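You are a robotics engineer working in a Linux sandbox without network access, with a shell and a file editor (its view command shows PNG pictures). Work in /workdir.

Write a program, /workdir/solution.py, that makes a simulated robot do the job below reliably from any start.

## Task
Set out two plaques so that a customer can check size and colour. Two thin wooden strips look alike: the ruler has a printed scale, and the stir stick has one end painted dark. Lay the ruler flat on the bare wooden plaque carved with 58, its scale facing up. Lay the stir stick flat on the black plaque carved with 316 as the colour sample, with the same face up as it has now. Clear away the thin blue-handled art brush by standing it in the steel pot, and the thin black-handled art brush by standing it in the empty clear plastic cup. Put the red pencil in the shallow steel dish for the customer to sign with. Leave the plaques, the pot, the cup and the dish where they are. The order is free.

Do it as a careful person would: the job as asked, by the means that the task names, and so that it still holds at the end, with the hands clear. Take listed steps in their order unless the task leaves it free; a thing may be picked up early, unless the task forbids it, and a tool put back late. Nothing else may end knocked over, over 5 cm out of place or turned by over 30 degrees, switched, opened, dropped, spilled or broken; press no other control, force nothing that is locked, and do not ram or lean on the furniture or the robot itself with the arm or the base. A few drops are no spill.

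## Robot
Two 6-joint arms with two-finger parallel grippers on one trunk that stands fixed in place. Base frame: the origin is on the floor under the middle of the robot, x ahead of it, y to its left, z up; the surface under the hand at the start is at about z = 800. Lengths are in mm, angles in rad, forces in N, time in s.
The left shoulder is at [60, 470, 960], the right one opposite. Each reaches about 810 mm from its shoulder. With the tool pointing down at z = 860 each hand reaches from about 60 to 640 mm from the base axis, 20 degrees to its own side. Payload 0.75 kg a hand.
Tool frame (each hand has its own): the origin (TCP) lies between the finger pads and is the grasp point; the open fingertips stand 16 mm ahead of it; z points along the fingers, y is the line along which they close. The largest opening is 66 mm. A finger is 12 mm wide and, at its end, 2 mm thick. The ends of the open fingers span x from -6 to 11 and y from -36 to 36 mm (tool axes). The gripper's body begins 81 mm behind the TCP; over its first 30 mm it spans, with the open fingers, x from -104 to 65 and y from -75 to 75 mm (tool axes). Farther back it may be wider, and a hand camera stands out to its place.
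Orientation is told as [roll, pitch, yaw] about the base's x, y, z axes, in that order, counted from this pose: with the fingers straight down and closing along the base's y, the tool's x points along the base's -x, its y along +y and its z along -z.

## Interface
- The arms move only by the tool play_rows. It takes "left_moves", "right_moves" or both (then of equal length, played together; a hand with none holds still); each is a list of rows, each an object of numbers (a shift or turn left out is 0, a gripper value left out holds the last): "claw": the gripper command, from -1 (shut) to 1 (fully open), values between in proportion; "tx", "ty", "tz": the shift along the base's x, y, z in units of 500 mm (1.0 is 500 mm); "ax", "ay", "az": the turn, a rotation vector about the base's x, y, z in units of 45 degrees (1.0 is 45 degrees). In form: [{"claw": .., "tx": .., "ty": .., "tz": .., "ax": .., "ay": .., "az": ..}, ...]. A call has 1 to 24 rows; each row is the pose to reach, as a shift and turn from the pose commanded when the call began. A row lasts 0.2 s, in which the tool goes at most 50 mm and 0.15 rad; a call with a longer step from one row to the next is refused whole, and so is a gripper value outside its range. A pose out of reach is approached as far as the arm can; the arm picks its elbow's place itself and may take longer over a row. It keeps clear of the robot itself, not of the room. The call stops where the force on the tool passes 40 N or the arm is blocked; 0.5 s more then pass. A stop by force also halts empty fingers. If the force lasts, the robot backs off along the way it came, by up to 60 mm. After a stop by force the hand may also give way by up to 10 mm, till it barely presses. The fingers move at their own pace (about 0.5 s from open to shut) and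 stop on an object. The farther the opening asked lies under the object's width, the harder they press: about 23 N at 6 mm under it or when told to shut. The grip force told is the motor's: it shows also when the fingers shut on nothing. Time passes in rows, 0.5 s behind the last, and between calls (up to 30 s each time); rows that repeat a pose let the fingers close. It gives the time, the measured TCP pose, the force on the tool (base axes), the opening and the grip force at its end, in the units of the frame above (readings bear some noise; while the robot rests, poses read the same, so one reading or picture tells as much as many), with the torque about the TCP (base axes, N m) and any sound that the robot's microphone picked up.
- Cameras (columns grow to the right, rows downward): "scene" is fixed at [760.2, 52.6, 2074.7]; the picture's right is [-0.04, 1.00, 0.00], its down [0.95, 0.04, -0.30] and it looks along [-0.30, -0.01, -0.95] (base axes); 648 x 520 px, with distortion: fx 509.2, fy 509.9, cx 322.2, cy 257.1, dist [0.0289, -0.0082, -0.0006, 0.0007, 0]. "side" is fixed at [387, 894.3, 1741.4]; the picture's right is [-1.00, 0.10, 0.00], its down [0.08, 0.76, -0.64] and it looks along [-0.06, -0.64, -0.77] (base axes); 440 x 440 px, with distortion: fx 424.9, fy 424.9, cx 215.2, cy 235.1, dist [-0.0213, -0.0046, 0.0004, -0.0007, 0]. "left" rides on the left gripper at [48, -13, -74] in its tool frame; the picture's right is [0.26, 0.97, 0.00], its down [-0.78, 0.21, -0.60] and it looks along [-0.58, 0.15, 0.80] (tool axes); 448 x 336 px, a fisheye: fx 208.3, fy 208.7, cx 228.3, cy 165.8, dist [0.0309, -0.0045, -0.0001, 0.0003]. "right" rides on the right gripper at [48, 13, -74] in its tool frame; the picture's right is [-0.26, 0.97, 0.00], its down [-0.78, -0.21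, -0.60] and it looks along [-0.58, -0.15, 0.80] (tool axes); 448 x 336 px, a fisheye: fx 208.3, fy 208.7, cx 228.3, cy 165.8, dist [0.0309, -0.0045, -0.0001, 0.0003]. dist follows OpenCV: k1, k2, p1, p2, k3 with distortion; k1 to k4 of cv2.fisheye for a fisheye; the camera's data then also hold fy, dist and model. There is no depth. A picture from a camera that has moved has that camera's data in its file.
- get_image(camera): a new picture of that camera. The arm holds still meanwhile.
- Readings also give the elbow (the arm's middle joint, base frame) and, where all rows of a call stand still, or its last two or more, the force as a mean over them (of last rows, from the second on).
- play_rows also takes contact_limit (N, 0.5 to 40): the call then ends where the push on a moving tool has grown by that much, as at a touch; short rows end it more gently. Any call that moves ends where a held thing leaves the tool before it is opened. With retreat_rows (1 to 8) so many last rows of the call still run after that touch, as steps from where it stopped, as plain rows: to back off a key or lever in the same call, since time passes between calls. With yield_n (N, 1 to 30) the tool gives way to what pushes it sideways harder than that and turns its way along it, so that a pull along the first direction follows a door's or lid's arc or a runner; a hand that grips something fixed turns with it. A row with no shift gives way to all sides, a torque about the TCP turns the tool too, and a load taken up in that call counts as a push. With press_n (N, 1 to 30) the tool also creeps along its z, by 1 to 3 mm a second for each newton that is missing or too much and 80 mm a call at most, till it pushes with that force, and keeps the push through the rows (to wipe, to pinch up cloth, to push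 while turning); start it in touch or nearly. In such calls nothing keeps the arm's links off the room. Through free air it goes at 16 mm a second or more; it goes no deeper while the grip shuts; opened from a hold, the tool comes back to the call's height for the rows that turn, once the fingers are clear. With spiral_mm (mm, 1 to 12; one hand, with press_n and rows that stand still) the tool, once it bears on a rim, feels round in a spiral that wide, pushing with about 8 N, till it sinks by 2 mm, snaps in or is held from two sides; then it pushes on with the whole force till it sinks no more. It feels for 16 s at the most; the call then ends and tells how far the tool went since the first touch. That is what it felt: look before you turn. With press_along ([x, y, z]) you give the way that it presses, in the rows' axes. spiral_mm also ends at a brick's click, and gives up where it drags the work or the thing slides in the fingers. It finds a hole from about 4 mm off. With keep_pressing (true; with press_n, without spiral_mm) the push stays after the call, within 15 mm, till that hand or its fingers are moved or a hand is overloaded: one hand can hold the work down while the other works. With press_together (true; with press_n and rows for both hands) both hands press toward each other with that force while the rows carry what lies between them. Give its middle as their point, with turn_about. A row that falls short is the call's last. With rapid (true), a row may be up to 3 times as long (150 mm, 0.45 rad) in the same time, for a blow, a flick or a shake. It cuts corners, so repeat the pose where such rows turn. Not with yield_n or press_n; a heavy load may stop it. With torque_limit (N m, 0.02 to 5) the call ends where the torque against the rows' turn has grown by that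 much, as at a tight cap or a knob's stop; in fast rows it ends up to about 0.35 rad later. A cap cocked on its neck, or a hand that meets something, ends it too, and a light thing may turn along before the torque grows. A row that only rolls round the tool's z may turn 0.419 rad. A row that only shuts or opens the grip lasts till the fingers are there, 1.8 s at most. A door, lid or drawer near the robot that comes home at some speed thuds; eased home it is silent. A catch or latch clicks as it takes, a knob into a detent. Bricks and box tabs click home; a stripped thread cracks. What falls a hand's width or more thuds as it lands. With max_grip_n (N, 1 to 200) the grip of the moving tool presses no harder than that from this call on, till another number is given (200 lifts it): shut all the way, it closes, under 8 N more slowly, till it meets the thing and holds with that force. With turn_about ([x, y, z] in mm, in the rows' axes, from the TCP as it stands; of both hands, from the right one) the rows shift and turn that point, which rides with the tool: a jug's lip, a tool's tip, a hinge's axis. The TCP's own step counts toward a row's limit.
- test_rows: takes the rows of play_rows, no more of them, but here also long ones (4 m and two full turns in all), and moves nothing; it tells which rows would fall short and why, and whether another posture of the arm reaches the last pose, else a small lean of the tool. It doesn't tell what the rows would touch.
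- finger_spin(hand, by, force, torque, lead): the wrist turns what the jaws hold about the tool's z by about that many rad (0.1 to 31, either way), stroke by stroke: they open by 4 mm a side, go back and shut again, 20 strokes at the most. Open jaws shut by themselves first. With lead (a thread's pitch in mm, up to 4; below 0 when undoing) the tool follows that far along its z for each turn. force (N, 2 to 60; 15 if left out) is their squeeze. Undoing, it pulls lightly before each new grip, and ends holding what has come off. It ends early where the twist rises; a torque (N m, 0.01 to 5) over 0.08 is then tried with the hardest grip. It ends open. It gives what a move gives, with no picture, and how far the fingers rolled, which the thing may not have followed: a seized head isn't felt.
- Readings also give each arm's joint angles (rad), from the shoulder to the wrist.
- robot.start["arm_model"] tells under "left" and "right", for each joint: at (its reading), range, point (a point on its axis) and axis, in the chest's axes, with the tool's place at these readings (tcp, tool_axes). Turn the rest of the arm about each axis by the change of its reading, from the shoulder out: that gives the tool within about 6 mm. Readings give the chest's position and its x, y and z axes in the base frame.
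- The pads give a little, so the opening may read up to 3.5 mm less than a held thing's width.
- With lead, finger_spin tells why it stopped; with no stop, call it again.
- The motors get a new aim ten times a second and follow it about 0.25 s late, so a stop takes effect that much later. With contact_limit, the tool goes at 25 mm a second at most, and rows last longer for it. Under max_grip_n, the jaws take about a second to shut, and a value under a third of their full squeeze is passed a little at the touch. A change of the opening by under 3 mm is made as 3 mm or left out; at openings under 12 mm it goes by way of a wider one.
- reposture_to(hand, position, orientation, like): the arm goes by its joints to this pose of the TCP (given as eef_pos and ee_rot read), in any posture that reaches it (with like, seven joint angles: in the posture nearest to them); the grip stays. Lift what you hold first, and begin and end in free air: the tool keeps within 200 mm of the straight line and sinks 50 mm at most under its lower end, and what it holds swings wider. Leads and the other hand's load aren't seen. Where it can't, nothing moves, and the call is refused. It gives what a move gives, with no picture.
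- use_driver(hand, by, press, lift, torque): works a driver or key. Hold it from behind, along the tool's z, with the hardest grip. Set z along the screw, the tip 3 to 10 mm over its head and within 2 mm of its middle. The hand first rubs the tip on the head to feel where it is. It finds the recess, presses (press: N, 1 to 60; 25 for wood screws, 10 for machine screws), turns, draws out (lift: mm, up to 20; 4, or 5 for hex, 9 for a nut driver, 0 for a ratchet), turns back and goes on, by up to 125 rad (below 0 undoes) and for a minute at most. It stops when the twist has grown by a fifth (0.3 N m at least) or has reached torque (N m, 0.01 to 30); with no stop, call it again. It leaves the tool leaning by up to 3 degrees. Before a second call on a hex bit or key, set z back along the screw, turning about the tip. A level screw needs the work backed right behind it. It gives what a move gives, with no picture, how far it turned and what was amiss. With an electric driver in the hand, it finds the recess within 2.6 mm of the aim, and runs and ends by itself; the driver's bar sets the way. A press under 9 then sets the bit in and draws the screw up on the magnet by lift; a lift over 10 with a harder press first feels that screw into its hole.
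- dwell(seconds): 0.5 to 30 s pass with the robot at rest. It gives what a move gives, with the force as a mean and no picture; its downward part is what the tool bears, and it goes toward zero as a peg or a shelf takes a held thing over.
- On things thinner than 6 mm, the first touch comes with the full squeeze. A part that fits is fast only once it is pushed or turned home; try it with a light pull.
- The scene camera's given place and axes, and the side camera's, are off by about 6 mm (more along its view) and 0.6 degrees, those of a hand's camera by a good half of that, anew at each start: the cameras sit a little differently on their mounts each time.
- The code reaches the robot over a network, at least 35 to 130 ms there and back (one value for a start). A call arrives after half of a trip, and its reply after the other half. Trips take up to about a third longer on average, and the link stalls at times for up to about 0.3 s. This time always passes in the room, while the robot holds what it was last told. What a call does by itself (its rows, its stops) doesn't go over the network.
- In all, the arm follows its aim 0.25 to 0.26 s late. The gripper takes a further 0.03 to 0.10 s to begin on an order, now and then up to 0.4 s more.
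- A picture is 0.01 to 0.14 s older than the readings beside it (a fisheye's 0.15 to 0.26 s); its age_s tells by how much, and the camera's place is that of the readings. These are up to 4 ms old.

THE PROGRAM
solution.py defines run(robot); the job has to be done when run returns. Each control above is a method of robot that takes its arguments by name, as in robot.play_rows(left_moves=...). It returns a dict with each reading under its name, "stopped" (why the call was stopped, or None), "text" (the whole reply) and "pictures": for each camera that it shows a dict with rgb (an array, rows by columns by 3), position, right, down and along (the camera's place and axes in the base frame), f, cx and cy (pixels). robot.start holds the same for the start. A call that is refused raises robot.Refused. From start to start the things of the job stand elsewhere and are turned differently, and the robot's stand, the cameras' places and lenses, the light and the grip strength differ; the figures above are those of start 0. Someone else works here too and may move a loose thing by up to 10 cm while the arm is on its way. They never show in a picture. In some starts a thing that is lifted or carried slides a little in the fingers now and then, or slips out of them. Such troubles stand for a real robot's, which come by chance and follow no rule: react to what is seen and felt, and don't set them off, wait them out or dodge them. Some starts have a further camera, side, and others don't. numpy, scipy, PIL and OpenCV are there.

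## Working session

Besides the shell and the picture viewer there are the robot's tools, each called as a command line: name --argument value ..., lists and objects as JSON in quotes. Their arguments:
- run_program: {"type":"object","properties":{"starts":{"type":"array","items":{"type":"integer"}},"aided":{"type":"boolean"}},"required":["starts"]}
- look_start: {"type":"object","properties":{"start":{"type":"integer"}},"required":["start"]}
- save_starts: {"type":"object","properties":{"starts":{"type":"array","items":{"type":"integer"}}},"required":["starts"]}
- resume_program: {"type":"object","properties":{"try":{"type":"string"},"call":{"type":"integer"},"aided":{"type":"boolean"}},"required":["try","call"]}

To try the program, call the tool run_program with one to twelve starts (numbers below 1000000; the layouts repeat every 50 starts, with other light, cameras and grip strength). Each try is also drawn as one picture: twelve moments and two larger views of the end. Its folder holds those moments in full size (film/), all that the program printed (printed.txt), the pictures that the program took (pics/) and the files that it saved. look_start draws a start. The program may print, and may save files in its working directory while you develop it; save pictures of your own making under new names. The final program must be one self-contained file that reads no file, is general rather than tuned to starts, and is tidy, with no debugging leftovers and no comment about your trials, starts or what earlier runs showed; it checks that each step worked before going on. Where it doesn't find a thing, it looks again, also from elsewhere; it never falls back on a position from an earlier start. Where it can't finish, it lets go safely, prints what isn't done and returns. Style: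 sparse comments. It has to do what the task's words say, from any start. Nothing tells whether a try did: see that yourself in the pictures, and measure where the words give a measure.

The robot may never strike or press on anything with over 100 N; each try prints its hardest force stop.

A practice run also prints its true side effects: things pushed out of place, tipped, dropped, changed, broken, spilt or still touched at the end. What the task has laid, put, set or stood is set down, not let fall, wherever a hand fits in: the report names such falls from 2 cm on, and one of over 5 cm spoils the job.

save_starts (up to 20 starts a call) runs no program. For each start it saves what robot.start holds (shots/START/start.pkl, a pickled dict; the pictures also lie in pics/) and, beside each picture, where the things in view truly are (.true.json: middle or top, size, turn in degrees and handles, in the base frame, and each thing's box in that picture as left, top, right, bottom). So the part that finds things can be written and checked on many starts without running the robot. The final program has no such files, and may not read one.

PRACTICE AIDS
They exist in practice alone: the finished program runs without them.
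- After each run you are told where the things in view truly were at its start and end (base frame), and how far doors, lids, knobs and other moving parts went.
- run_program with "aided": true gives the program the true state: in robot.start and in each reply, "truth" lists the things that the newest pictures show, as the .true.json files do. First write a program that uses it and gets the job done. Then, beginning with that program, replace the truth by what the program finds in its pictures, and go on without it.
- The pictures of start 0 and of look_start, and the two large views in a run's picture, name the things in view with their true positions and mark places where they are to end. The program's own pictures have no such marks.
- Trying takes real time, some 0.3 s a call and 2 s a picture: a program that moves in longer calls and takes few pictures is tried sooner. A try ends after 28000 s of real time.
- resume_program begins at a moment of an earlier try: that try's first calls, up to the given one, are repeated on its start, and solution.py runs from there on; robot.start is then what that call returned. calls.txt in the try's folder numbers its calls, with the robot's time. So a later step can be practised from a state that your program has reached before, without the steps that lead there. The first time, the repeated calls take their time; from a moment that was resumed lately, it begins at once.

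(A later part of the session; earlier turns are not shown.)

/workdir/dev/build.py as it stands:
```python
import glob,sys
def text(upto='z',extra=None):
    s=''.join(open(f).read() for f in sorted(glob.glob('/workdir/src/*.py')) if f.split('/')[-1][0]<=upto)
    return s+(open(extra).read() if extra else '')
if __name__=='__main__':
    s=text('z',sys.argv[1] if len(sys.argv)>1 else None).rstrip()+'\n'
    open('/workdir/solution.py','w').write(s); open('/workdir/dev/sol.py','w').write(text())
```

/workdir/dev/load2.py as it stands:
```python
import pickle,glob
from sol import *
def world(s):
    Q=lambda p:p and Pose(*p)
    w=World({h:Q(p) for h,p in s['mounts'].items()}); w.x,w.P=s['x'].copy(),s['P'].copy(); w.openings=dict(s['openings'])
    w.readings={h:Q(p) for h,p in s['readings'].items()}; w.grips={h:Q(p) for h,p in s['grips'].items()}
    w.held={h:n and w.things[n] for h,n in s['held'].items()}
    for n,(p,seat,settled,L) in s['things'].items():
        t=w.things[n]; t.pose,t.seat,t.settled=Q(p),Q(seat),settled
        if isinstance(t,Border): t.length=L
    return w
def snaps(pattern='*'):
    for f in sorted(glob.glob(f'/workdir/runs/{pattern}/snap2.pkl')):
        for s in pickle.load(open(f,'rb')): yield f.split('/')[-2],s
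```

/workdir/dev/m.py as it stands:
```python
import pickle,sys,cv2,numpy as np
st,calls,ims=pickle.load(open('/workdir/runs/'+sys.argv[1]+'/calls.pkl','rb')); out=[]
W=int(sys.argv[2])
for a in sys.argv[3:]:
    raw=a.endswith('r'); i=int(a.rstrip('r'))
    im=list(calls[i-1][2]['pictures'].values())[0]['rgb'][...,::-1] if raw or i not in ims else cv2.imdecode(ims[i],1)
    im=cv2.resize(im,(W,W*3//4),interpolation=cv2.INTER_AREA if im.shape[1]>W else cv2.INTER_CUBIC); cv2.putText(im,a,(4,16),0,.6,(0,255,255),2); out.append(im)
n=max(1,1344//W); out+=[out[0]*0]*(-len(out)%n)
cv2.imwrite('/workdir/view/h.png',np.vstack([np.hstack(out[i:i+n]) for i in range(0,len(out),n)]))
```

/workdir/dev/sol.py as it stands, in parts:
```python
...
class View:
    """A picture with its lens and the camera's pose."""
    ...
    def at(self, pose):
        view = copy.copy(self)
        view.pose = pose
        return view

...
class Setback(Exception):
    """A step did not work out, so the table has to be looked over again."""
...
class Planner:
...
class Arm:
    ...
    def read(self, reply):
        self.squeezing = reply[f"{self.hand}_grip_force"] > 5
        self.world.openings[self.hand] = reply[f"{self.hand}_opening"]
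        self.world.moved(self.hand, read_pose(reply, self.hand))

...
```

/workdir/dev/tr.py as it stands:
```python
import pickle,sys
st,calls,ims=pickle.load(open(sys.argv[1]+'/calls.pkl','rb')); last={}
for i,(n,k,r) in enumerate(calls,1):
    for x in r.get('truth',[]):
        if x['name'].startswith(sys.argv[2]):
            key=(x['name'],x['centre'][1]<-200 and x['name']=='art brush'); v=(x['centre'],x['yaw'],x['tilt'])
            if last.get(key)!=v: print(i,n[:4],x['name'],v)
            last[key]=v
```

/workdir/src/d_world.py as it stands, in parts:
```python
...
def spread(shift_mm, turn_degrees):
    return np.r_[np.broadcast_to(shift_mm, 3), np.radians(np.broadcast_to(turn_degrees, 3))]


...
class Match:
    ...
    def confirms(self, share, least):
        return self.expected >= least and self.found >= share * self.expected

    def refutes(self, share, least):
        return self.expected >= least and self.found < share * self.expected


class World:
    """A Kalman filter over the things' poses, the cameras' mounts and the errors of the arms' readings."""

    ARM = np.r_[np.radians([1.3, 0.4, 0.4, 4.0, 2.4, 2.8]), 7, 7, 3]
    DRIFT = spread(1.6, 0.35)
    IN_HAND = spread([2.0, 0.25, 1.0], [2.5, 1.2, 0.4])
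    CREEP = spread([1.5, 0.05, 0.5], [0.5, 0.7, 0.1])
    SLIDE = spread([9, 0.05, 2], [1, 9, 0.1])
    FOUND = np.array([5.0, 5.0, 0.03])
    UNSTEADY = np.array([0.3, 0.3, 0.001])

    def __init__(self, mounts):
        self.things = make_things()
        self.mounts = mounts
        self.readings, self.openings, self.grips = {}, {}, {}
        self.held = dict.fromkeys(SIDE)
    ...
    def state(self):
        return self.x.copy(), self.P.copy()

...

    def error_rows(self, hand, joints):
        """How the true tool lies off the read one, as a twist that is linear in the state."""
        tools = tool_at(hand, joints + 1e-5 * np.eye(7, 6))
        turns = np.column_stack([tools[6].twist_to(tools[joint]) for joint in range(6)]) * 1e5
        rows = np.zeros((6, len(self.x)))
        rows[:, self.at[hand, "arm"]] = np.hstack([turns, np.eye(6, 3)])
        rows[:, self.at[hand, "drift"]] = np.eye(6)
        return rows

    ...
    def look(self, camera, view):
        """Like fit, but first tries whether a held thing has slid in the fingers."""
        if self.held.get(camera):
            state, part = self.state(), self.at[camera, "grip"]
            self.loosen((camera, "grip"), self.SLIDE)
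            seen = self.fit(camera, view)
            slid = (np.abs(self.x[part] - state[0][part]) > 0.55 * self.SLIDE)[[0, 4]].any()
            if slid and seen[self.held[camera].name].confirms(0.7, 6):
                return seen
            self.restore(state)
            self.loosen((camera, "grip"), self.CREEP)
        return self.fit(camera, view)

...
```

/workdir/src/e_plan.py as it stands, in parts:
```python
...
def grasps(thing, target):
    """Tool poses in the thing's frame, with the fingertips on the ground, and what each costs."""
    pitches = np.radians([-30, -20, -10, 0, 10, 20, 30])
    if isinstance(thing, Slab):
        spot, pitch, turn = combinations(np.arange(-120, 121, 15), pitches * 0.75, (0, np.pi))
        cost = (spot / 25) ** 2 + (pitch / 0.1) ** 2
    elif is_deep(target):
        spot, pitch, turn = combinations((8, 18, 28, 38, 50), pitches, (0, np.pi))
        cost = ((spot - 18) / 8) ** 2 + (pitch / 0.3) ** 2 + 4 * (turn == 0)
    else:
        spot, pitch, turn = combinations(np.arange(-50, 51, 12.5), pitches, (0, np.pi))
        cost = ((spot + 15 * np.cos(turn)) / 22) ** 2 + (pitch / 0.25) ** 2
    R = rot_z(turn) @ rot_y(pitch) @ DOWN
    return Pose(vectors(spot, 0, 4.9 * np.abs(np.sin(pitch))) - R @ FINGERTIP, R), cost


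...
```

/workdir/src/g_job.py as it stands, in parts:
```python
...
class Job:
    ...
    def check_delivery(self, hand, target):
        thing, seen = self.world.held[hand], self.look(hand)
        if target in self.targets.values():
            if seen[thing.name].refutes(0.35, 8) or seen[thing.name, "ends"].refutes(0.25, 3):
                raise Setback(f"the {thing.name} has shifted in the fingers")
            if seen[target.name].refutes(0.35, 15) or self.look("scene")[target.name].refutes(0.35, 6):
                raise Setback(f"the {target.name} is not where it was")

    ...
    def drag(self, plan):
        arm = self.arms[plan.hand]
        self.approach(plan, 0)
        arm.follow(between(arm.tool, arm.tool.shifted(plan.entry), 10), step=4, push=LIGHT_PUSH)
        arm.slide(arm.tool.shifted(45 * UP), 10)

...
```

```bash
cd /workdir; export OMP_NUM_THREADS=1; python - <<'E'
p='src/d_world.py'; s=open(p).read()
s=s.replace("SLIDE = spread([9, 0.05, 2], [1, 9, 0.1])","SLIDE = spread([9, 0.05, 1.5], [1, 20, 0.1])")
s=s.replace("slid = (np.abs(self.x[part] - state[0][part]) > 0.55 * self.SLIDE)[[0, 4]].any()","slid = (np.abs(self.x[part] - state[0][part]) > spread(5, 5))[[0, 4]].any()")
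s=s.replace('''    def error_rows(self, hand, joints):''','''    def swing(self, hand):
        """How far the held thing has turned between the fingers since it was taken."""
        return abs(self.x[self.at[hand, "grip"]][4])

    def error_rows(self, hand, joints):''')
open(p,'w').write(s)
E
cd dev; python build.py trace.py; ls ../runs/*/snap2.pkl | wc -l; cat > held.py <<'E'
import sys
from load2 import *
np.set_printoptions(linewidth=200,precision=1,suppress=True)
rows=[]
for run,s in snaps(sys.argv[1]):
    h=s['cam']
    if not s['held'].get(h): continue
    w=world(s); t=w.held[h]; g0=w.x[w.at[h,'grip']].copy()
    r=w.look(h,View(s['pic'])); m,e=r[t.name],r[t.name,'ends']; g=w.x[w.at[h,'grip']]
    rows.append((t.name,m.found/max(m.expected,1),np.degrees(g[4])))
    if m.refutes(.72,1) or e.refutes(.3,3) or abs(g-g0)[0]>3 or abs(g[4])>.07: print(run,s['call'],t.name,'first'*int(not g0.any()),f'{m.found:.0f}/{m.expected:.0f} e {e.found:.0f}/{e.expected:.0f}',(g-g0)[:3],np.degrees(g)[3:])
for n in sorted({r[0] for r in rows}):
    a=np.array([r[1:] for r in rows if r[0]==n]); print(n,len(a),a.mean(0).round(2).tolist(),a.std(0).round(2).tolist())
E
python held.py '01[56]*' > /tmp/o1 & python held.py '01[0-4]*' > /tmp/o2; wait; cat /tmp/o1 /tmp/o2
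```

```text
36
015_start52 20 ruler  56/57 e 0/0 [-6.1 -0.   1.4] [-0.2  0.6 -0.1]
015_start52 119 blue brush  14/17 e 3/3 [-7.1  0.   0.1] [ 0.5  2.2 -0.4]
015_start52 123 blue brush  11/17 e 3/3 [0.  0.  0.2] [-0.3  2.  -0.4]
015_start59 18 ruler  31/44 e 0/0 [ 0.2 -0.   0.1] [-0.1  0.1  0.3]
015_start59 117 black brush  0/16 e 0/3 [ 0. -0.  0.] [ 0.9  0.  -0.1]
015_start60 87 blue brush  2/9 e 1/4 [1.6 0.  0.1] [-2.1  0.3  0.2]
015_start60 107 blue brush first 10/10 e 3/3 [-1.  0.  0.] [-0.1  6.8  0. ]
015_start60 110 blue brush  8/10 e 3/3 [0.1 0.  0.1] [-0.4  5.4  0.1]
015_start60 113 blue brush  10/10 e 3/3 [0.1 0.  0.2] [-0.2  4.   0.1]
016_start52 21 ruler  57/57 e 0/0 [-6.2 -0.   1.4] [0.1 0.5 0.1]
016_start59 66 pencil first 15/15 e 3/3 [-0.2 -0.  -0.7] [-0.1  6.5 -0.2]
016_start59 68 pencil  15/15 e 3/3 [0.1 0.  0.4] [-0.5  4.3 -0. ]
016_start59 91 blue brush first 11/11 e 3/3 [-1.2 -0.   0.1] [0.1 6.6 0. ]
016_start59 94 blue brush  7/11 e 0/3 [ 0.  -0.  -0.1] [-0.8  0.4  0.1]
016_start63 98 blue brush first 16/16 e 0/0 [-1.3 -0.1 -0.4] [ 0.7  5.4 -0.3]
016_start65 41 stir stick first 39/39 e 3/3 [ 5.3 -0.  -0.3] [ 0.6 -0.8 -0.4]
016_start67 19 ruler  60/60 e 0/0 [-5.9 -0.   3. ] [ 2.  -0.2  0.3]
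black brush 35 [0.93, 0.07] [0.17, 0.27]
blue brush 43 [0.95, 0.94] [0.14, 1.81]
pencil 33 [0.99, 0.67] [0.03, 1.49]
ruler 22 [0.94, 0.06] [0.09, 0.27]
stir stick 22 [1.0, 0.01] [0.01, 0.48]
011_start19 121 blue brush  4/16 e 0/3 [0.1 0.  0.1] [ 0.2  0.5 -0.4]
011_start19 127 blue brush  15/17 e 3/3 [-9.1 -0.   0.1] [ 0.6 -3.2 -0.4]
011_start21 20 ruler  55/55 e 0/0 [-7.9 -0.   1.7] [0.1 0.7 0.2]
011_start22 51 stir stick first 40/40 e 4/4 [-5.8 -0.  -0.7] [0.2 1.6 0.2]
011_start23 64 pencil first 18/18 e 2/2 [ 2.5 -0.   0.7] [-0.3 -5.   0.1]
011_start23 89 blue brush first 19/19 e 5/5 [0.9 0.1 0.5] [-3.  -5.2  0.1]
011_start23 92 blue brush  18/19 e 4/5 [ 1.3 -0.   0.4] [-3.  -5.4  0.1]
011_start23 97 blue brush  19/19 e 5/5 [ 1.7 -0.   0.4] [-3.  -6.6  0.1]
011_start24 32 ruler  53/55 e 2/2 [ 6.8 -0.   0.3] [-0.5 -1.3 -0.4]
011_start24 158 blue brush first 17/17 e 3/3 [-1.7 -0.   0. ] [-0.1  8.1 -0. ]
011_start24 161 blue brush  17/17 e 3/3 [-1.9 -0.   0.2] [-0.7  6.3 -0.1]
011_start24 164 blue brush  17/17 e 3/3 [-0.1 -0.   0.1] [-0.7  6.2 -0.1]
011_start25 70 pencil first 11/11 e 3/3 [ 0.5 -0.   0.4] [  0.5 -10.3  -0.1]
011_start26 70 pencil  10/11 e 3/3 [-0.6  0.   0.1] [ 0.4 -8.9 -0.1]
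011_start26 74 pencil  10/11 e 3/3 [-0.6  0.   0.1] [ 0.6 -9.3 -0.1]
011_start27 69 pencil  12/15 e 3/3 [ 1.8 -0.   0.2] [-0.8 -9.6  0. ]
011_start28 63 pencil  11/15 e 3/3 [ 2.4 -0.   0.4] [-0.3 -9.2  0. ]
012_start30 23 ruler  58/58 e 5/5 [-5.4  0.   1.5] [0.2 0.6 0.5]
012_start32 131 blue brush first 16/16 e 3/3 [-3.6  0.2  0.6] [-0.9 -1.   0.4]
012_start37 21 ruler  50/54 e 0/0 [6.8 0.  0.1] [-0.5 -1.2 -0.1]
012_start37 43 stir stick first 40/40 e 4/4 [ 5.6  0.  -0.4] [-0.1 -0.7 -0.2]
black brush 45 [0.98, 0.29] [0.05, 0.44]
blue brush 55 [0.96, 0.01] [0.11, 2.22]
pencil 53 [0.97, -0.98] [0.07, 2.86]
ruler 30 [0.97, -0.06] [0.04, 0.39]
stir stick 30 [0.99, 0.38] [0.02, 0.45]
```

```bash
cd /workdir; export OMP_NUM_THREADS=1; python - <<'E'
p='src/d_world.py'; s=open(p).read()
s=s.replace("SLIDE = spread([9, 0.05, 1.5], [1, 20, 0.1])","SLIDE = spread([9, 0.05, 1.5], [1, 10, 0.1])")
s=s.replace(".name].confirms(0.7, 6)",".name].confirms(0.85, 6)")
open(p,'w').write(s)
p='src/e_plan.py'; s=open(p).read()
s=s.replace("(8, 18, 28, 38, 50)","(5, 15, 25, 35, 47)").replace("((spot - 18) / 8)","((spot - 15) / 8)")
open(p,'w').write(s)
E
cd dev; python build.py trace.py; python held.py '01[56]*' > /tmp/o1 & python held.py '01[0-4]*' > /tmp/o2; wait; cat /tmp/o1 /tmp/o2; python m.py 016_start59 448 91r 94r 94 && cp ../view/h.png ../view/a.png; python m.py 016_start63 448 143r 146r 146; cd ..; python -c "
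import cv2,numpy as np
cv2.imwrite('view/h.png',np.vstack([cv2.imread(f'view/{x}.png') for x in 'ah']))"
```

```text
015_start52 20 ruler  56/57 e 0/0 [-6.1 -0.   1.4] [-0.2  0.6 -0.1]
015_start52 119 blue brush  6/14 e 0/3 [-0.5 -0.  -0.4] [ 0.3  1.4 -0.5]
015_start52 123 blue brush  11/17 e 3/3 [0.  0.  0.2] [-0.3  2.  -0.4]
015_start59 18 ruler  31/44 e 0/0 [ 0.2 -0.   0.1] [-0.1  0.1  0.3]
015_start59 117 black brush  0/16 e 0/3 [ 0. -0.  0.] [ 0.9  0.  -0.1]
015_start60 87 blue brush  2/9 e 1/4 [1.6 0.  0.1] [-2.1  0.3  0.2]
015_start60 107 blue brush first 10/10 e 3/3 [-0.9  0.  -0.1] [-0.3  6.2  0.1]
015_start60 110 blue brush  8/10 e 3/3 [0.1 0.  0.1] [-0.4  5.4  0.1]
015_start60 113 blue brush  10/10 e 3/3 [0.1 0.  0.2] [-0.2  4.   0.1]
016_start52 21 ruler  57/57 e 0/0 [-6.2 -0.   1.4] [0.1 0.5 0.1]
016_start59 66 pencil first 15/15 e 3/3 [-0.1 -0.  -0.9] [-0.1  5.9 -0.1]
016_start59 68 pencil  15/15 e 3/3 [0.1 0.  0.4] [-0.5  4.3 -0. ]
016_start59 91 blue brush first 11/11 e 3/3 [-1.2  0.  -0.1] [-0.   5.2  0. ]
016_start59 94 blue brush  7/11 e 0/3 [ 0.  -0.  -0.1] [-0.8  0.4  0.1]
016_start63 98 blue brush first 16/16 e 0/0 [-1.3 -0.1 -0.5] [ 0.8  5.1 -0.2]
016_start65 41 stir stick first 39/39 e 3/3 [ 5.2 -0.  -0.3] [ 0.6 -0.8 -0.4]
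016_start67 19 ruler  59/59 e 0/0 [-5.9 -0.   3. ] [ 2.  -0.2  0.3]
black brush 35 [0.93, 0.07] [0.17, 0.27]
blue brush 43 [0.94, 0.86] [0.16, 1.64]
pencil 33 [0.99, 0.66] [0.03, 1.42]
ruler 22 [0.94, 0.06] [0.09, 0.27]
stir stick 22 [1.0, 0.01] [0.01, 0.48]
011_start19 121 blue brush  4/16 e 0/3 [0.1 0.  0.1] [ 0.2  0.5 -0.4]
011_start19 127 blue brush  15/17 e 3/3 [-9.1 -0.   0.2] [ 0.5 -3.  -0.4]
011_start21 20 ruler  55/55 e 0/0 [-7.9 -0.   1.7] [0.1 0.7 0.2]
011_start22 51 stir stick first 40/40 e 4/4 [-5.7 -0.  -0.7] [0.2 1.6 0.2]
011_start24 32 ruler  53/55 e 2/2 [ 6.4 -0.   0.2] [-0.4 -1.2 -0.4]
011_start24 158 blue brush first 17/17 e 3/3 [-1.8 -0.  -0.2] [-0.2  7.5 -0. ]
011_start24 161 blue brush  17/17 e 3/3 [-1.9 -0.   0.2] [-0.7  6.3 -0.1]
011_start24 164 blue brush  17/17 e 3/3 [-0.1 -0.   0.1] [-0.7  6.2 -0.1]
012_start30 23 ruler  58/58 e 5/5 [-5.5  0.   1.5] [0.2 0.6 0.5]
012_start32 131 blue brush first 16/16 e 3/3 [-3.6  0.2  0.6] [-0.9 -1.   0.4]
012_start37 21 ruler  50/54 e 0/0 [6.7 0.  0.1] [-0.5 -1.2 -0.1]
012_start37 43 stir stick first 40/40 e 4/4 [ 5.5  0.  -0.3] [-0.1 -0.7 -0.2]
black brush 45 [0.98, 0.29] [0.05, 0.44]
blue brush 55 [0.96, 0.26] [0.11, 1.71]
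pencil 53 [0.98, 0.05] [0.05, 0.51]
ruler 30 [0.97, -0.05] [0.04, 0.38]
stir stick 30 [0.99, 0.38] [0.02, 0.45]
```

View /workdir/view/h.png

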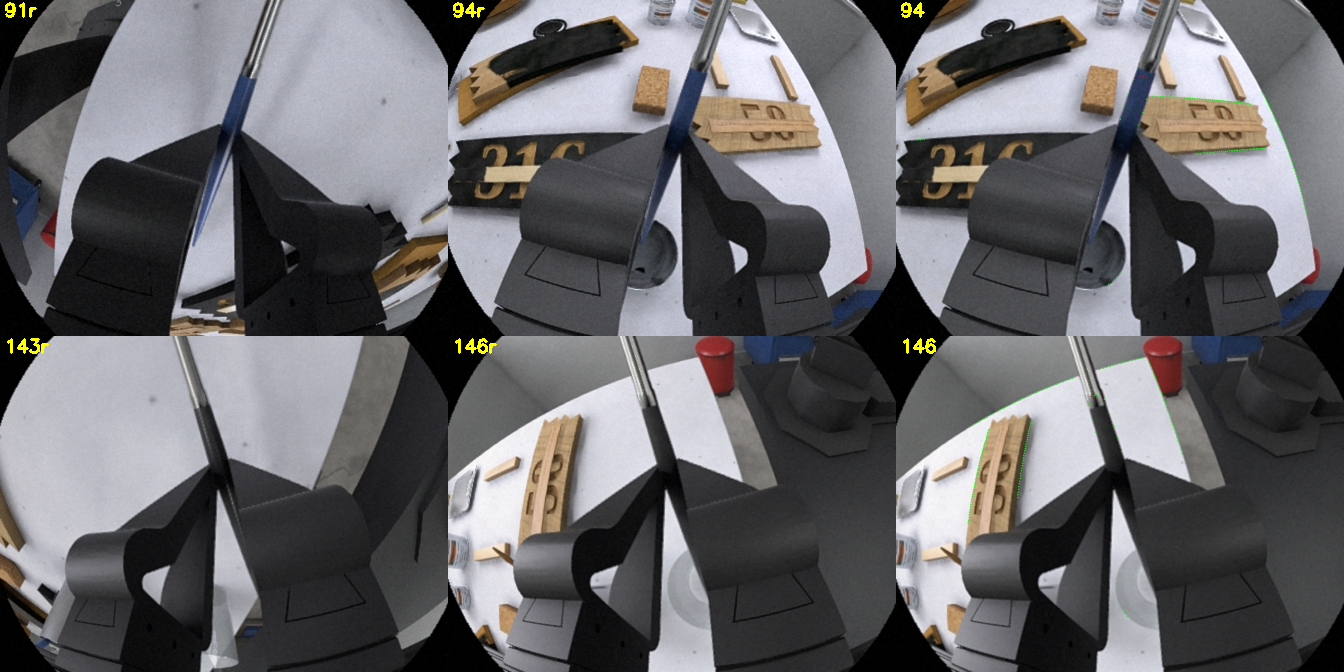

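```bash
cd /workdir; python - <<'E'
p='src/g_job.py'; s=open(p).read()
s=s.replace('''            if seen[thing.name].refutes(0.35, 8) or seen[thing.name, "ends"].refutes(0.25, 3):''','''            if seen[thing.name].refutes(0.5, 6) or seen[thing.name, "ends"].refutes(0.25, 3) or self.world.swing(hand) > 0.2:''')
open(p,'w').write(s)
E
cat > dev/exp4.py <<'E'

# experiment: forced recovery paths
_done = set()
_cd = Job.check_delivery
def _check(j, hand, target):
    t = j.world.held[hand]
    if t.name not in _done and target in j.targets.values():
        _done.add(t.name); raise Setback('forced put back')
    return _cd(j, hand, target)
Job.check_delivery = _check
_find = Job.find
def _f(j, things, camera, *a, **k):
    _find(j, things, camera, *a, **k)
    if camera == 'scene' and 'hide' not in _done:
        _done.add('hide')
        for n in ('pencil', 'cup', 'black brush', 'stir stick'): j.things[n].pose = None
Job.find = _f
_plan = Planner.plan
def _p(p, thing, target, top):
    if isinstance(thing, Slab) and ('drag', thing.name) not in _done:
        _done.add(('drag', thing.name)); d = p.drag(thing, target)
        if d: d.cost = 1; return d
    return _plan(p, thing, target, top)
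Planner.plan = _p
E
cat dev/trace.py dev/exp4.py > /tmp/e.py; cd dev; python build.py /tmp/e.py
```

```text
(no output)
```

run_program --starts '[68,69,70]' --aided true

```text
start 68: the program ran to its end; ended at 551 s after 320 calls; force stops 0; side effects: none; picture: runs/017_start68/film.png
truly, at the start (base frame, mm): ruler middle [424.0, -439.0, 801.0], turned -90.0 degrees; bare plaque middle [624.0, -440.0, 809.0], turned -91.0 degrees; stir stick middle [446.0, 54.0, 802.0], turned 84.0 degrees; black plaque middle [560.0, 111.0, 809.0], turned -90.0 degrees; art brush middle [305.0, 203.0, 805.0], turned 51.0 degrees; brush pot middle [446.0, -183.0, 852.0], turned -15.0 degrees; art brush middle [400.0, -477.0, 805.0], turned -90.0 degrees; mixing cup middle [326.0, -225.0, 843.0], turned 13.0 degrees; pencil middle [284.0, -16.0, 804.0], turned 81.0 degrees; steel parts dish middle [408.0, 485.0, 820.0], turned 29.0 degrees
truly, at the end (base frame, mm): ruler middle [625.0, -439.0, 821.0], turned -91.0 degrees; bare plaque middle [624.0, -440.0, 809.0], turned -91.0 degrees; stir stick middle [552.0, 131.0, 821.0], turned 90.0 degrees; black plaque middle [560.0, 111.0, 809.0], turned -90.0 degrees; art brush middle [456.0, -208.0, 899.0], turned -63.0 degrees; brush pot middle [446.0, -183.0, 852.0], turned -15.0 degrees; art brush middle [639.0, 463.0, 823.0], turned 62.0 degrees; mixing cup middle [326.0, -225.0, 843.0], turned 13.0 degrees; pencil middle [377.0, 500.0, 833.0], turned 151.0 degrees; steel parts dish middle [408.0, 485.0, 820.0], turned 29.0 degrees
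Trying again: forced put back.
Trying again: forced put back.
Trying again: forced put back.
Trying again: forced put back.
Trying again: forced put back.

start 69: the program ran to its end; ended at 574 s after 339 calls; force stops 0; side effects: mixing cup tipped; mixing cup was pushed out of place; ruler was dropped, not set down; mixing cup was dropped, not set down; ruler was let fall 8 cm into its place; picture: runs/017_start69/film.png
truly, at the start (base frame, mm): ruler middle [462.0, -414.0, 801.0], turned -100.0 degrees; bare plaque middle [610.0, -350.0, 809.0], turned -90.0 degrees; stir stick middle [484.0, 102.0, 802.0], turned -94.0 degrees; black plaque middle [610.0, 110.0, 809.0], turned -90.0 degrees; art brush middle [353.0, 304.0, 805.0], turned -98.0 degrees; brush pot middle [500.0, -110.0, 852.0], turned -90.0 degrees; art brush middle [324.0, -446.0, 805.0], turned 80.0 degrees; mixing cup middle [347.0, -161.0, 843.0], turned 92.0 degrees; pencil middle [388.0, -26.0, 804.0], turned 52.0 degrees; steel parts dish middle [501.0, 477.0, 820.0], turned 63.0 degrees
truly, at the end (base frame, mm): ruler middle [612.0, -343.0, 821.0], turned -90.0 degrees; bare plaque middle [614.0, -350.0, 809.0], turned -90.0 degrees; stir stick middle [601.0, 133.0, 821.0], turned -90.0 degrees; black plaque middle [610.0, 110.0, 809.0], turned -90.0 degrees; art brush middle [525.0, -117.0, 899.0], turned -15.0 degrees; brush pot middle [500.0, -110.0, 852.0], turned -90.0 degrees; art brush middle [757.0, 411.0, 820.0], turned -25.0 degrees; mixing cup middle [215.0, -416.0, 41.0], turned 85.0 degrees; pencil middle [492.0, 511.0, 833.0], turned 105.0 degrees; steel parts dish middle [501.0, 477.0, 820.0], turned 63.0 degrees
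truly, parts that move: right table drawer slides from 0 (shut) to 320 (open) mm: 0 at the start, 0 to 0 on the way, 0 at the end; middle table drawer slides from 0 (shut) to 320 (open) mm: 0 at the start, 0 to 0 on the way, 0 at the end
Trying again: forced put back.
Trying again: the ruler is not where it was.
Trying again: the ruler is not where it was.
Trying again: forced put back.
Trying again: forced put back.
Trying again: forced put back.
Trying again: forced put back.
Trying again: the ruler is not where it was.

start 70: the program ran to its end; ended at 676 s after 378 calls; force stops 4, the hardest at 40 N; side effects: none; picture: runs/017_start70/film.png
truly, at the start (base frame, mm): ruler middle [420.0, -370.0, 801.0], turned -90.0 degrees; bare plaque middle [562.0, -450.0, 809.0], turned -89.0 degrees; stir stick middle [452.0, 141.0, 802.0], turned -91.0 degrees; black plaque middle [560.0, 110.0, 809.0], turned -90.0 degrees; art brush middle [314.0, 241.0, 805.0], turned 94.0 degrees; brush pot middle [473.0, -166.0, 852.0], turned 83.0 degrees; art brush middle [300.0, -395.0, 805.0], turned 86.0 degrees; mixing cup middle [296.0, -185.0, 843.0], turned -108.0 degrees; pencil middle [386.0, -68.0, 804.0], turned -180.0 degrees; steel parts dish middle [482.0, 460.0, 820.0], turned -175.0 degrees
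truly, at the end (base frame, mm): ruler middle [561.0, -446.0, 821.0], turned -88.0 degrees; bare plaque middle [562.0, -450.0, 809.0], turned -89.0 degrees; stir stick middle [551.0, 134.0, 821.0], turned -90.0 degrees; black plaque middle [560.0, 110.0, 809.0], turned -90.0 degrees; art brush middle [477.0, -143.0, 899.0], turned 88.0 degrees; brush pot middle [473.0, -170.0, 852.0], turned 84.0 degrees; art brush middle [258.0, -196.0, 890.0], turned -163.0 degrees; mixing cup middle [297.0, -185.0, 843.0], turned -108.0 degrees; pencil middle [464.0, 429.0, 833.0], turned -120.0 degrees; steel parts dish middle [482.0, 460.0, 820.0], turned -175.0 degrees
Trying again: the ruler is not where it was.
Trying again: forced put back.
Trying again: forced put back.
Trying again: the stir stick has shifted in the fingers.
Trying again: forced put back.
Trying again: the left arm did not finish a move (stopped in row 2 (left hand): the force on the tool passed its limit at 40 N (the readings are from after the stop); the commanded pose is now the measured one).
Trying again: the left arm did not finish a move (stopped in row 3 (left hand): the force on the tool passed its limit at 40 N (the readings are from after the stop); the commanded pose is now the measured one).
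Trying again: forced put back.
Trying again: the blue brush has shifted in the fingers.
Trying again: forced put back.
Trying again: the left arm did not finish a move (stopped in row 5 (left hand): the force on the tool passed its limit at 40 N (the readings are from after the stop); the commanded pose is now the measured one).
Trying again: the left arm did not finish a move (stopped in row 3 (left hand): the force on the tool passed its limit at 40 N (the readings are from after the stop); the commanded pose is now the measured one).
```

```bash
cd /workdir; for s in 68 69 70; do echo == $s; grep -E "FOUND|SURVEY|PICK|DRAG|SETBACK|DELIVER" runs/017_start$s/log.txt | cut -c1-215 | head -$((s==68?12:s==69?30:10)); done; cat src/c_search.py
```

```text
== 68
[3] FOUND {'bare plaque': [0.9, 619.78, -448.15, 1.57], 'black plaque': [0.97, 555.3, 102.46, 1.57], 'ruler': [0.98, 417.38, -445.16, 1.57], 'stir stick': [0.98, 445.22, 43.88, 1.47], 'pencil': [0.98, 281.89, -22.65
[3] FOUND dish [0.89, 407.5, 477.5, 0.0]
[3] FOUND pot [0.99, 445.0, -190.0, 0.0]
[3] FOUND cup [0.62, 322.5, -232.5, 0.0]
[5] FOUND {'stir stick': [0.52, 711.97, 255.57, 2.88], 'pencil': [0.63, 727.6, 332.48, 0.52], 'black brush': [0.47, 871.84, 161.95, 1.57]}
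[5] FOUND cup [0.66, 587.5, 400.0, 0.0]
[8] FOUND {'stir stick': [0.57, 420.11, -420.02, 1.57], 'pencil': [0.31, 416.49, -116.41, 1.57], 'black brush': [0.75, 391.03, -486.6, 4.71]}
[11] FOUND {'pencil': [1.0, 280.69, -23.25, 1.36]}
[12] SURVEY ruler [-5. -7.] stir st [ -27. -474.] bare pl [-5. -8.] black p [-2. -9.] blue br [-1. -5.] black b [-5. -9.] pencil [-3. -6.] pot [-4. -7.] cup [268. 616.] dish [-1. -6.] shares
[12] PICK ruler>bare plaque right cost 15 spot 90 pitch 0 flip 0 goal [ 0.   0.  24.4]
[24] DELIVER ruler>bare plaque right cost 1 spot 91 pitch 0 flip 0 goal [ 0.   0.  24.4]
[25] SETBACK forced put back
== 69
[3] FOUND {'bare plaque': [0.94, 610.66, -335.95, 1.57], 'black plaque': [0.97, 610.66, 122.66, 1.57], 'ruler': [0.99, 467.21, -398.98, 1.41], 'stir stick': [0.98, 488.79, 111.53, 4.66], 'pencil': [1.0, 393.6, -17.2
[3] FOUND dish [0.88, 507.5, 485.0, 0.0]
[3] FOUND pot [0.88, 505.0, -100.0, 0.0]
[3] FOUND cup [0.89, 352.5, -150.0, 0.0]
[5] FOUND {'stir stick': [0.4, 275.02, 104.84, 1.57], 'pencil': [0.35, 453.6, 72.55, 4.08], 'black brush': [0.58, 871.82, 194.25, 1.57]}
[5] FOUND cup [0.65, 715.0, 442.5, 0.0]
[8] FOUND {'black brush': [0.86, 326.28, -436.64, 1.41]}
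[9] SURVEY ruler [ 3. 12.] stir st [-209.    3.] bare pl [ 2. 14.] black p [ 3. 13.] blue br [4. 9.] black b [ 3. 11.] pencil [63. 95.] pot [ 2. 10.] cup [368. 604.] dish [4. 8.] shares
[9] DRAG ruler>bare plaque right cost 1 spot -0 pitch 0 flip 0 goal [ 464.8 -402.2  800. ] [0. 0. 0.]
[22] FOUND {'stir stick': [0.95, 486.29, 111.66, 4.66], 'pencil': [1.0, 392.05, -15.87, 0.94]}
[22] SURVEY ruler [ 3. 10.] stir st [3. 9.] bare pl [ 2. 14.] black p [ 3. 13.] blue br [4. 8.] black b [ 3. 11.] pencil [ 4. 10.] pot [3. 9.] cup [370. 605.] dish [4. 8.] shares
[22] PICK ruler>bare plaque right cost 1 spot 0 pitch 0 flip 1 goal [ 0.   0.  24.4]
[34] DELIVER ruler>bare plaque right cost 1 spot 1 pitch 0 flip 1 goal [ 0.   0.  24.4]
[35] SETBACK forced put back
[36] SETBACK the ruler slipped out of the fingers
[39] FOUND {'ruler': [0.44, 600.13, -346.36, 1.62]}
[39] SURVEY ruler [-7.  2.] stir st [3. 9.] bare pl [ 2. 14.] black p [ 3. 13.] blue br [3. 8.] black b [ 2. 11.] pencil [3. 9.] pot [2. 9.] cup [370. 604.] dish [4. 9.] shares 0.90
[39] PICK ruler>bare plaque right cost 1 spot 0 pitch 0 flip 1 goal [ 0.   0.  24.4]
[47] SETBACK the ruler is not where it was
[52] SURVEY ruler [-4.  4.] stir st [3. 9.] bare pl [ 2. 14.] black p [ 3. 13.] blue br [3. 8.] black b [ 2. 11.] pencil [3. 9.] pot [2. 9.] cup [370. 604.] dish [4. 8.] shares
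[52] PICK ruler>bare plaque right cost 2 spot -15 pitch 0 flip 0 goal [ 0.   0.  24.4]
[57] SETBACK the ruler is not where it was
[61] SURVEY ruler [-4.  4.] stir st [3. 9.] bare pl [ 2. 14.] black p [ 3. 13.] blue br [3. 8.] black b [ 2. 11.] pencil [3. 9.] pot [2. 9.] cup [370. 604.] dish [4. 9.] shares
[61] DRAG stir stick>black plaque left cost 1 spot 0 pitch 0 flip 1 goal [486.9 110.9 800. ] [0. 0. 0.]
[81] SURVEY ruler [-4.  4.] stir st [3. 9.] bare pl [ 2. 14.] black p [ 3. 13.] blue br [3. 8.] black b [ 3. 10.] pencil [3. 9.] pot [2. 9.] cup [370. 604.] dish [4. 9.] shares
[81] PICK stir stick>black plaque left cost 6 spot -15 pitch 0 flip 1 goal [20.  10.  28.8]
[92] DELIVER stir stick>black plaque left cost 5 spot -15 pitch -0 flip 1 goal [20.  10.  28.8]
[93] SETBACK forced put back
[104] SURVEY ruler [-4.  4.] stir st [3. 9.] bare pl [ 2. 14.] black p [ 3. 13.] blue br [3. 8.] black b [ 3. 10.] pencil [3. 9.] pot [2. 9.] cup [370. 604.] dish [4. 9.] shares
[104] PICK stir stick>black plaque left cost 6 spot -15 pitch 0 flip 1 goal [20.  10.  28.8]
== 70
[3] FOUND {'bare plaque': [0.9, 548.52, -438.83, 1.57], 'black plaque': [0.97, 546.04, 121.56, 1.57], 'ruler': [0.94, 402.31, -360.26, 1.57], 'stir stick': [1.0, 442.46, 152.52, 4.71], 'pencil': [1.0, 355.48, -57.4,
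[3] FOUND dish [0.9, 475.0, 472.5, 0.0]
[3] FOUND pot [0.96, 462.5, -157.5, 0.0]
[3] FOUND cup [0.84, 282.5, -172.5, 0.0]
[5] FOUND {'stir stick': [0.45, 435.11, 159.88, 4.71], 'pencil': [0.74, 718.59, 353.1, 0.52], 'black brush': [0.6, 871.92, 204.04, 1.57]}
[5] FOUND cup [0.7, 577.5, 417.5, 0.0]
[6] SURVEY ruler [-13.  11.] stir st [-13.  20.] bare pl [-13.  11.] black p [-11.  12.] blue br [-10.  12.] black b [558. -44.] pencil [336. 426.] pot [-11.  10.] cup [281. 602.] dish [-9. 10.] shares
[6] DRAG ruler>bare plaque right cost 1 spot -0 pitch 0 flip 0 goal [ 406.8 -359.   800. ] [0. 0. 0.]
[13] SETBACK the ruler is not where it was
[16] FOUND {'pencil': [1.0, 377.94, -57.4, 3.14], 'black brush': [0.95, 290.82, -387.74, 1.52]}
# ---------------------------------------------------------------- finding the things from above

class TopView:
    """The table as seen straight from above, in colours relative to its own white."""

    CELL = 2.5
    XS, YS = np.arange(150, 880, CELL), np.arange(-800, 780, CELL)
    GRID = np.stack(np.meshgrid(XS, YS, indexing="ij"), -1)

    def __init__(self, view):
        self.view = view
        rgb, self.seen = self.level(TABLE + 3)
        self.white = self.fit_white(rgb)
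        self.rgb = np.where(self.seen[..., None], rgb / self.white, 0.5).astype(np.float32)
        red, green, blue = np.moveaxis(self.rgb, -1, 0)
        self.bare = (self.rgb.min(-1) > 0.72) & (np.ptp(self.rgb, axis=-1) < 0.1)

    def points(self, height):
        return np.dstack([self.GRID, np.full(self.GRID.shape[:2], height)])

    def level(self, height):
        pixels = self.view.project(self.points(height))
        return self.view.colours(pixels), self.view.shows(pixels, 1)

    def fit_white(self, rgb):
        x, y = np.moveaxis((self.GRID - self.GRID.mean((0, 1))) / 700, -1, 0)
        terms = np.stack([1 + 0 * x, x, y, x * x, x * y, y * y], -1)
        few, colours = terms[::4, ::4][self.seen[::4, ::4]], rgb[::4, ::4][self.seen[::4, ::4]]
        white = np.median(colours[colours.min(1) >= np.percentile(colours.min(1), 65)], 0)
        for tolerance in (0.2, 0.1, 0.06):
            table = (np.abs(colours / white - 1) < tolerance).all(1)
            factors = np.linalg.lstsq(few[table], colours[table], rcond=None)[0]
            white = few @ factors
        return np.maximum(terms @ factors, 20)

    def cell(self, points):
        index = np.round((np.asarray(points)[..., :2] - self.GRID[0, 0]) / self.CELL).astype(int)
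        return tuple(np.moveaxis(np.clip(index, 0, np.array(self.seen.shape) - 1), -1, 0))

    def room(self, thing):
        """How far it is from each cell to anything but bare table and that thing."""
        own = thing.distance(self.points(TABLE)) < 10
        return ndimage.distance_transform_edt(ndimage.binary_closing(self.bare | own, np.ones((4, 4)))) * self.CELL

    def border(self, axis):
        """The line where the table begins along x (0) or y (1): its middle, direction and length."""
        table = np.moveaxis(ndimage.binary_opening(self.bare, np.ones((9, 9))), axis, 0)
        grid, seen = np.moveaxis(self.GRID, axis, 0), np.moveaxis(self.seen, axis, 0)
        first, lines = table.argmax(0), np.arange(table.shape[1])
        real = (first > 2) & seen[np.maximum(first - 3, 0), lines]
        points = grid[first, lines][real]
        if len(points) < 60:
            return None
        best = np.zeros(len(points), bool)
        for a, b in np.random.default_rng(0).choice(len(points), (60, 2)):
            way = unit(points[b] - points[a])
            near = np.abs((points - points[a]) @ [-way[1], way[0]]) < 4
            if abs(way[1 - axis]) > 0.9 and near.sum() > best.sum():
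                best = near
        if best.sum() < 60:
            return None
        way = np.linalg.svd(points[best] - points[best].mean(0), full_matrices=False)[2][0]
        way *= np.sign(-way[1] if axis == 0 else way[0])
        reach = np.percentile((points[best] - points[best].mean(0)) @ way, [2, 98])
        middle = points[best].mean(0) + way * reach.mean()
        return np.r_[middle, np.arctan2(way[1], way[0])], np.ptp(reach)

    def long_things(self, things, shown=None):
        """The best (score, x, y, yaw) for plaques, strips and rods; cells that are not shown count as bare."""
        rgb = self.rgb if shown is None else 1 + shown[..., None] * (self.rgb - 1)
        layers = np.dstack([rgb, 0.4 * ramp(self.GRID[..., 0], 730, 790)]).astype(np.float32)
        rows, columns = self.seen.shape
        best = {thing.name: (-np.inf,) for thing in things}
        eye = self.view.pose.p
        for degrees in np.arange(0, 180, 3.0) if things else ():
            c, s = np.cos(np.radians(degrees)), np.sin(np.radians(degrees))
            size = np.array([abs(c) * rows + abs(s) * columns, abs(s) * rows + abs(c) * columns]).astype(int)
            back = np.array([[s, c, 0], [c, -s, 0]])
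            back[:, 2] = np.array([columns, rows]) / 2 - back[:, :2] @ size / 2
            *colours, out_of_reach = cv2.split(cv2.warpAffine(
                layers, back, tuple(size.tolist()), flags=cv2.INTER_LINEAR | cv2.WARP_INVERSE_MAP, borderValue=(0.5,) * 4))
            patterns = Patterns(colours, self.CELL)
            for thing in things:
                for half_turns, score in enumerate(patterns.scores(thing.name)):
                    _, top, _, spot = cv2.minMaxLoc(score - out_of_reach)
                    yaw = np.radians(degrees + 180 * half_turns)
                    if thing.pose and thing.name == "stir stick":
                        top += 0.04 * np.cos(yaw - thing.pose.yaw)
                    if top > best[thing.name][0]:
                        place = self.GRID[0, 0] + (back @ np.r_[spot, 1])[::-1] * self.CELL
                        place += (eye[:2] - place) * (0.7 * thing.height - 3) / (eye[2] - TABLE)
                        best[thing.name] = (top, *place, yaw)
        return best

    def vessel(self, vessel):
        """The best (score, x, y, yaw) for a round thing, from its rim and the shade inside it."""
        rgb = (self.level(TABLE + vessel.height)[0] / self.white).astype(np.float32)
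        grey = cv2.GaussianBlur(rgb.mean(-1), (0, 0), 0.8)
        slope = [cv2.Sobel(grey, cv2.CV_32F, *order, scale=1 / 8) for order in ((0, 1), (1, 0))]
        full = 0.012 if vessel.faint else 0.05
        votes, angles = np.zeros_like(grey), np.linspace(0, 2 * np.pi, 48, endpoint=False)
        for c, s in zip(np.cos(angles).tolist(), np.sin(angles).tolist()):
            outward, around = slope[0] * c + slope[1] * s, np.abs(slope[1] * c - slope[0] * s)
            vote = ramp((np.abs(outward) if vessel.faint else outward) - 1.5 * around, 0, full)
            votes += shift(vote, s * vessel.rim / self.CELL, c * vessel.rim / self.CELL) / len(angles)
        disc = cv2.getStructuringElement(cv2.MORPH_ELLIPSE, (int(1.8 * vessel.rim / self.CELL) | 1,) * 2).astype(np.float32)

        def inside(image):
            return cv2.filter2D(image, -1, disc / disc.sum())

        shade = inside(grey)
        if vessel.faint:
            spread = np.sqrt(np.maximum(inside(grey ** 2) - shade ** 2, 0))
            fits = ramp(shade, 0.6, 0.72) * ramp(shade, 1.0, 0.96) * ramp(spread, 0.17, 0.11)
        else:
            fits = ramp(shade, 0.95, 0.8) * ramp(shade, 0.12, 0.2)
        _, top, _, (column, row) = cv2.minMaxLoc(votes * fits * ramp(inside(np.ptp(rgb, axis=-1)), 0.16, 0.1))
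        return top, self.XS[row], self.YS[column], 0.0


def shift(image, right, down):
    """The image as read so many pixels to the right and down."""
    matrix = np.array([[1, 0, right], [0, 1, down]], float)
    return cv2.warpAffine(image, matrix, image.shape[1::-1], flags=cv2.INTER_LINEAR | cv2.WARP_INVERSE_MAP,
                          borderMode=cv2.BORDER_REPLICATE)


class Patterns:
    """How well each long thing matches a top view, lying along its rows."""

    def __init__(self, colours, cell):
        self.cell = cell
        self.red, self.green, self.blue = colours

    def wood(self):
        return ramp((self.red - self.blue) / (self.red + 0.1), 0.07, 0.17) * ramp(self.red, 0.35, 0.55)

    def dark(self):
        return ramp(self.red, 0.7, 0.45)

    def dark_line(self):
        return self.line(1 - self.green, 0.27)

    def warm_line(self):
        return self.tinted_line(self.red - self.blue, 0.11)

    def blue_line(self):
        return self.tinted_line(self.blue - self.red, 0.07)

    def box(self, image, start, end, width=0, aside=0):
        size = round(abs(end - start) / self.cell) | 1, round(width / self.cell) | 1
        mean = image if size == (1, 1) else cv2.blur(image, size, borderType=cv2.BORDER_CONSTANT)
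        return np.roll(mean, (-round(aside / self.cell), -round((start + end) / 2 / self.cell)), (0, 1))

    def band(self, image, width, flank):
        return self.box(image, 0, 0, width) - (self.box(image, 0, 0, 0, flank) + self.box(image, 0, 0, 0, -flank)) / 2

    def line(self, image, full):
        flanks = np.maximum(self.box(image, 0, 0, 0, 8), self.box(image, 0, 0, 0, -8))
        return ramp(cv2.dilate(image, np.ones((2, 1))) - flanks, 0.2 * full, full)

    def tinted_line(self, tint, full):
        """Where the camera smears colours, such a line shows only as a dark one within a patch of its tint."""
        return np.maximum(self.line(tint, full), self.dark_line * ramp(tint, 0.3 * full, 0.75 * full))

    def two_parts(self, first, first_span, second, second_span, share):
        return [share * self.box(first, *way * np.array(first_span)) + (1 - share) * self.box(second, *way * np.array(second_span))
                for way in (1, -1)]

    def scores(self, name):
        """One map, or one for each way round if the ends are unlike."""
        box = self.box
        if name == "ruler":
            beyond = np.maximum(self.wood, self.dark)
            ends = box(beyond, 160, 180, 27) + box(beyond, -180, -160, 27)
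            return [box(self.band(self.wood, 27, 25), -156, 156) - 0.15 * ends]
        if name == "stir stick":
            return self.two_parts(self.band(self.wood, 20, 21), (-150, 62), self.band(self.dark, 20, 21), (68, 150), 0.6)
        if name == "bare plaque":
            ends = box(self.wood, 183, 225, 120) + box(self.wood, -225, -183, 120)
            return [box(self.band(self.wood, 120, 73), -183, 183) - 0.15 * ends]
        if name == "black plaque":
            solid = np.maximum(self.dark, self.wood)
            ends = np.minimum(box(self.dark, 125, 183, 120), box(self.dark, -183, -125, 120))
            digits = ramp(box(self.wood, -100, 100, 100), 0.05, 0.2)
            return [(box(self.band(solid, 120, 73), -183, 183) + ends + digits) / 3]
        tip = cv2.dilate(self.warm_line, np.ones((3, 1)))
        if name == "pencil":
            return self.two_parts(self.tinted_line(self.red - self.green, 0.09), (-64, 72), tip, (73, 83), 0.94)
        handle = self.blue_line if name == "blue brush" else self.dark_line * (1 - self.blue_line) * (1 - self.warm_line)
        return self.two_parts(handle, (-105, 51), tip, (84, 106), 0.75)
```

```bash
cd /workdir; export OMP_NUM_THREADS=1; awk -F'[][]' '$2>=39 && $2<=57' runs/017_start69/log.txt | grep -v " move " | cut -c1-230; python dev/tr.py runs/017_start69 ruler | awk '$1>33 && $1<60'; python dev/m.py 017_start69 448 41 44 47 54 57 57r
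```

```text
[39] look scene all:472/563 ruler:0/58 e:0/10 stirsti:59/59 e:8/8 barepla:54/54 blackpl:58/58 bluebru:42/42 e:9/9 blackbr:38/38 e:9/9 pencil:26/26 e:6/6 pot:21/24 cup:29/54 dish:41/45 nearedg:74/75 sideedg:29/29 
[39] FOUND {'ruler': [0.44, 600.13, -346.36, 1.62]}
[39] SEAT ruler 819.0 [0. 0. 0.]
[39] look scene all:513/562 ruler:40/57 stirsti:59/59 e:8/8 barepla:54/54 blackpl:58/58 bluebru:42/42 e:9/9 blackbr:38/38 e:9/9 pencil:26/26 e:6/6 pot:21/24 cup:30/54 dish:41/45 nearedg:74/75 sideedg:29/29 
[39] SURVEY ruler [-7.  2.] stir st [3. 9.] bare pl [ 2. 14.] black p [ 3. 13.] blue br [3. 8.] black b [ 2. 11.] pencil [3. 9.] pot [2. 9.] cup [370. 604.] dish [4. 9.] shares 0.90
[39] PICK ruler>bare plaque right cost 1 spot 0 pitch 0 flip 1 goal [ 0.   0.  24.4]
[42] look right all:171/193 ruler:54/77 barepla:56/56 blackbr:28/28 e:6/6 nearedg:14/14 sideedg:18/18  dr [-0.2 -0.3 -0.7][-0.2 -0.  -0.1]
[47] look right all:101/138 ruler:35/72 barepla:35/35 blackbr:9/9 e:3/3 nearedg:3/3 sideedg:20/20  dr [-0.4 -0.2 -0.2][-0.1 -0.1  0.1]
[47] SETBACK the ruler is not where it was
[48]  jaws 50.1 -> 50.1 0.2 [ 605.7 -345.9  846.4] 
[52] look scene all:517/562 ruler:45/57 stirsti:59/59 e:8/8 barepla:52/54 blackpl:58/58 bluebru:42/42 e:9/9 blackbr:38/38 e:9/9 pencil:26/26 e:6/6 pot:21/24 cup:31/54 dish:41/45 nearedg:74/75 sideedg:29/29 
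[52] SURVEY ruler [-4.  4.] stir st [3. 9.] bare pl [ 2. 14.] black p [ 3. 13.] blue br [3. 8.] black b [ 2. 11.] pencil [3. 9.] pot [2. 9.] cup [370. 604.] dish [4. 8.] shares
[52] PICK ruler>bare plaque right cost 2 spot -15 pitch 0 flip 0 goal [ 0.   0.  24.4]
[54] look right all:139/170 ruler:51/81 stirsti:8/8 e:4/4 barepla:52/52 blackpl:21/21 blackbr:6/6 nearedg:2/2  dr [-0.5 -0.1 -1.1][-0.2 -0.  -0.2]
[57] look right all:99/131 ruler:45/77 stirsti:7/7 e:4/4 barepla:34/34 blackpl:14/14  dr [ 0.8 -0.4  0.8][ 0.  -0.1  0.1]
[57] SETBACK the ruler is not where it was
35 play ruler ([611.0, -347.0, 861.0], -90.0, 7)
36 play ruler ([610.0, -346.0, 821.0], -92.0, 0)Traceback (most recent call last):
  File "/workdir/dev/m.py", line 6, in <module>
    im=list(calls[i-1][2]['pictures'].values())[0]['rgb'][...,::-1] if raw or i not in ims else cv2.imdecode(ims[i],1)
       ~~~~~~~~~~~~~~~~~~~~~~~~~~~~~~~~~~~~~~~~^^^
IndexError: list index out of range
```

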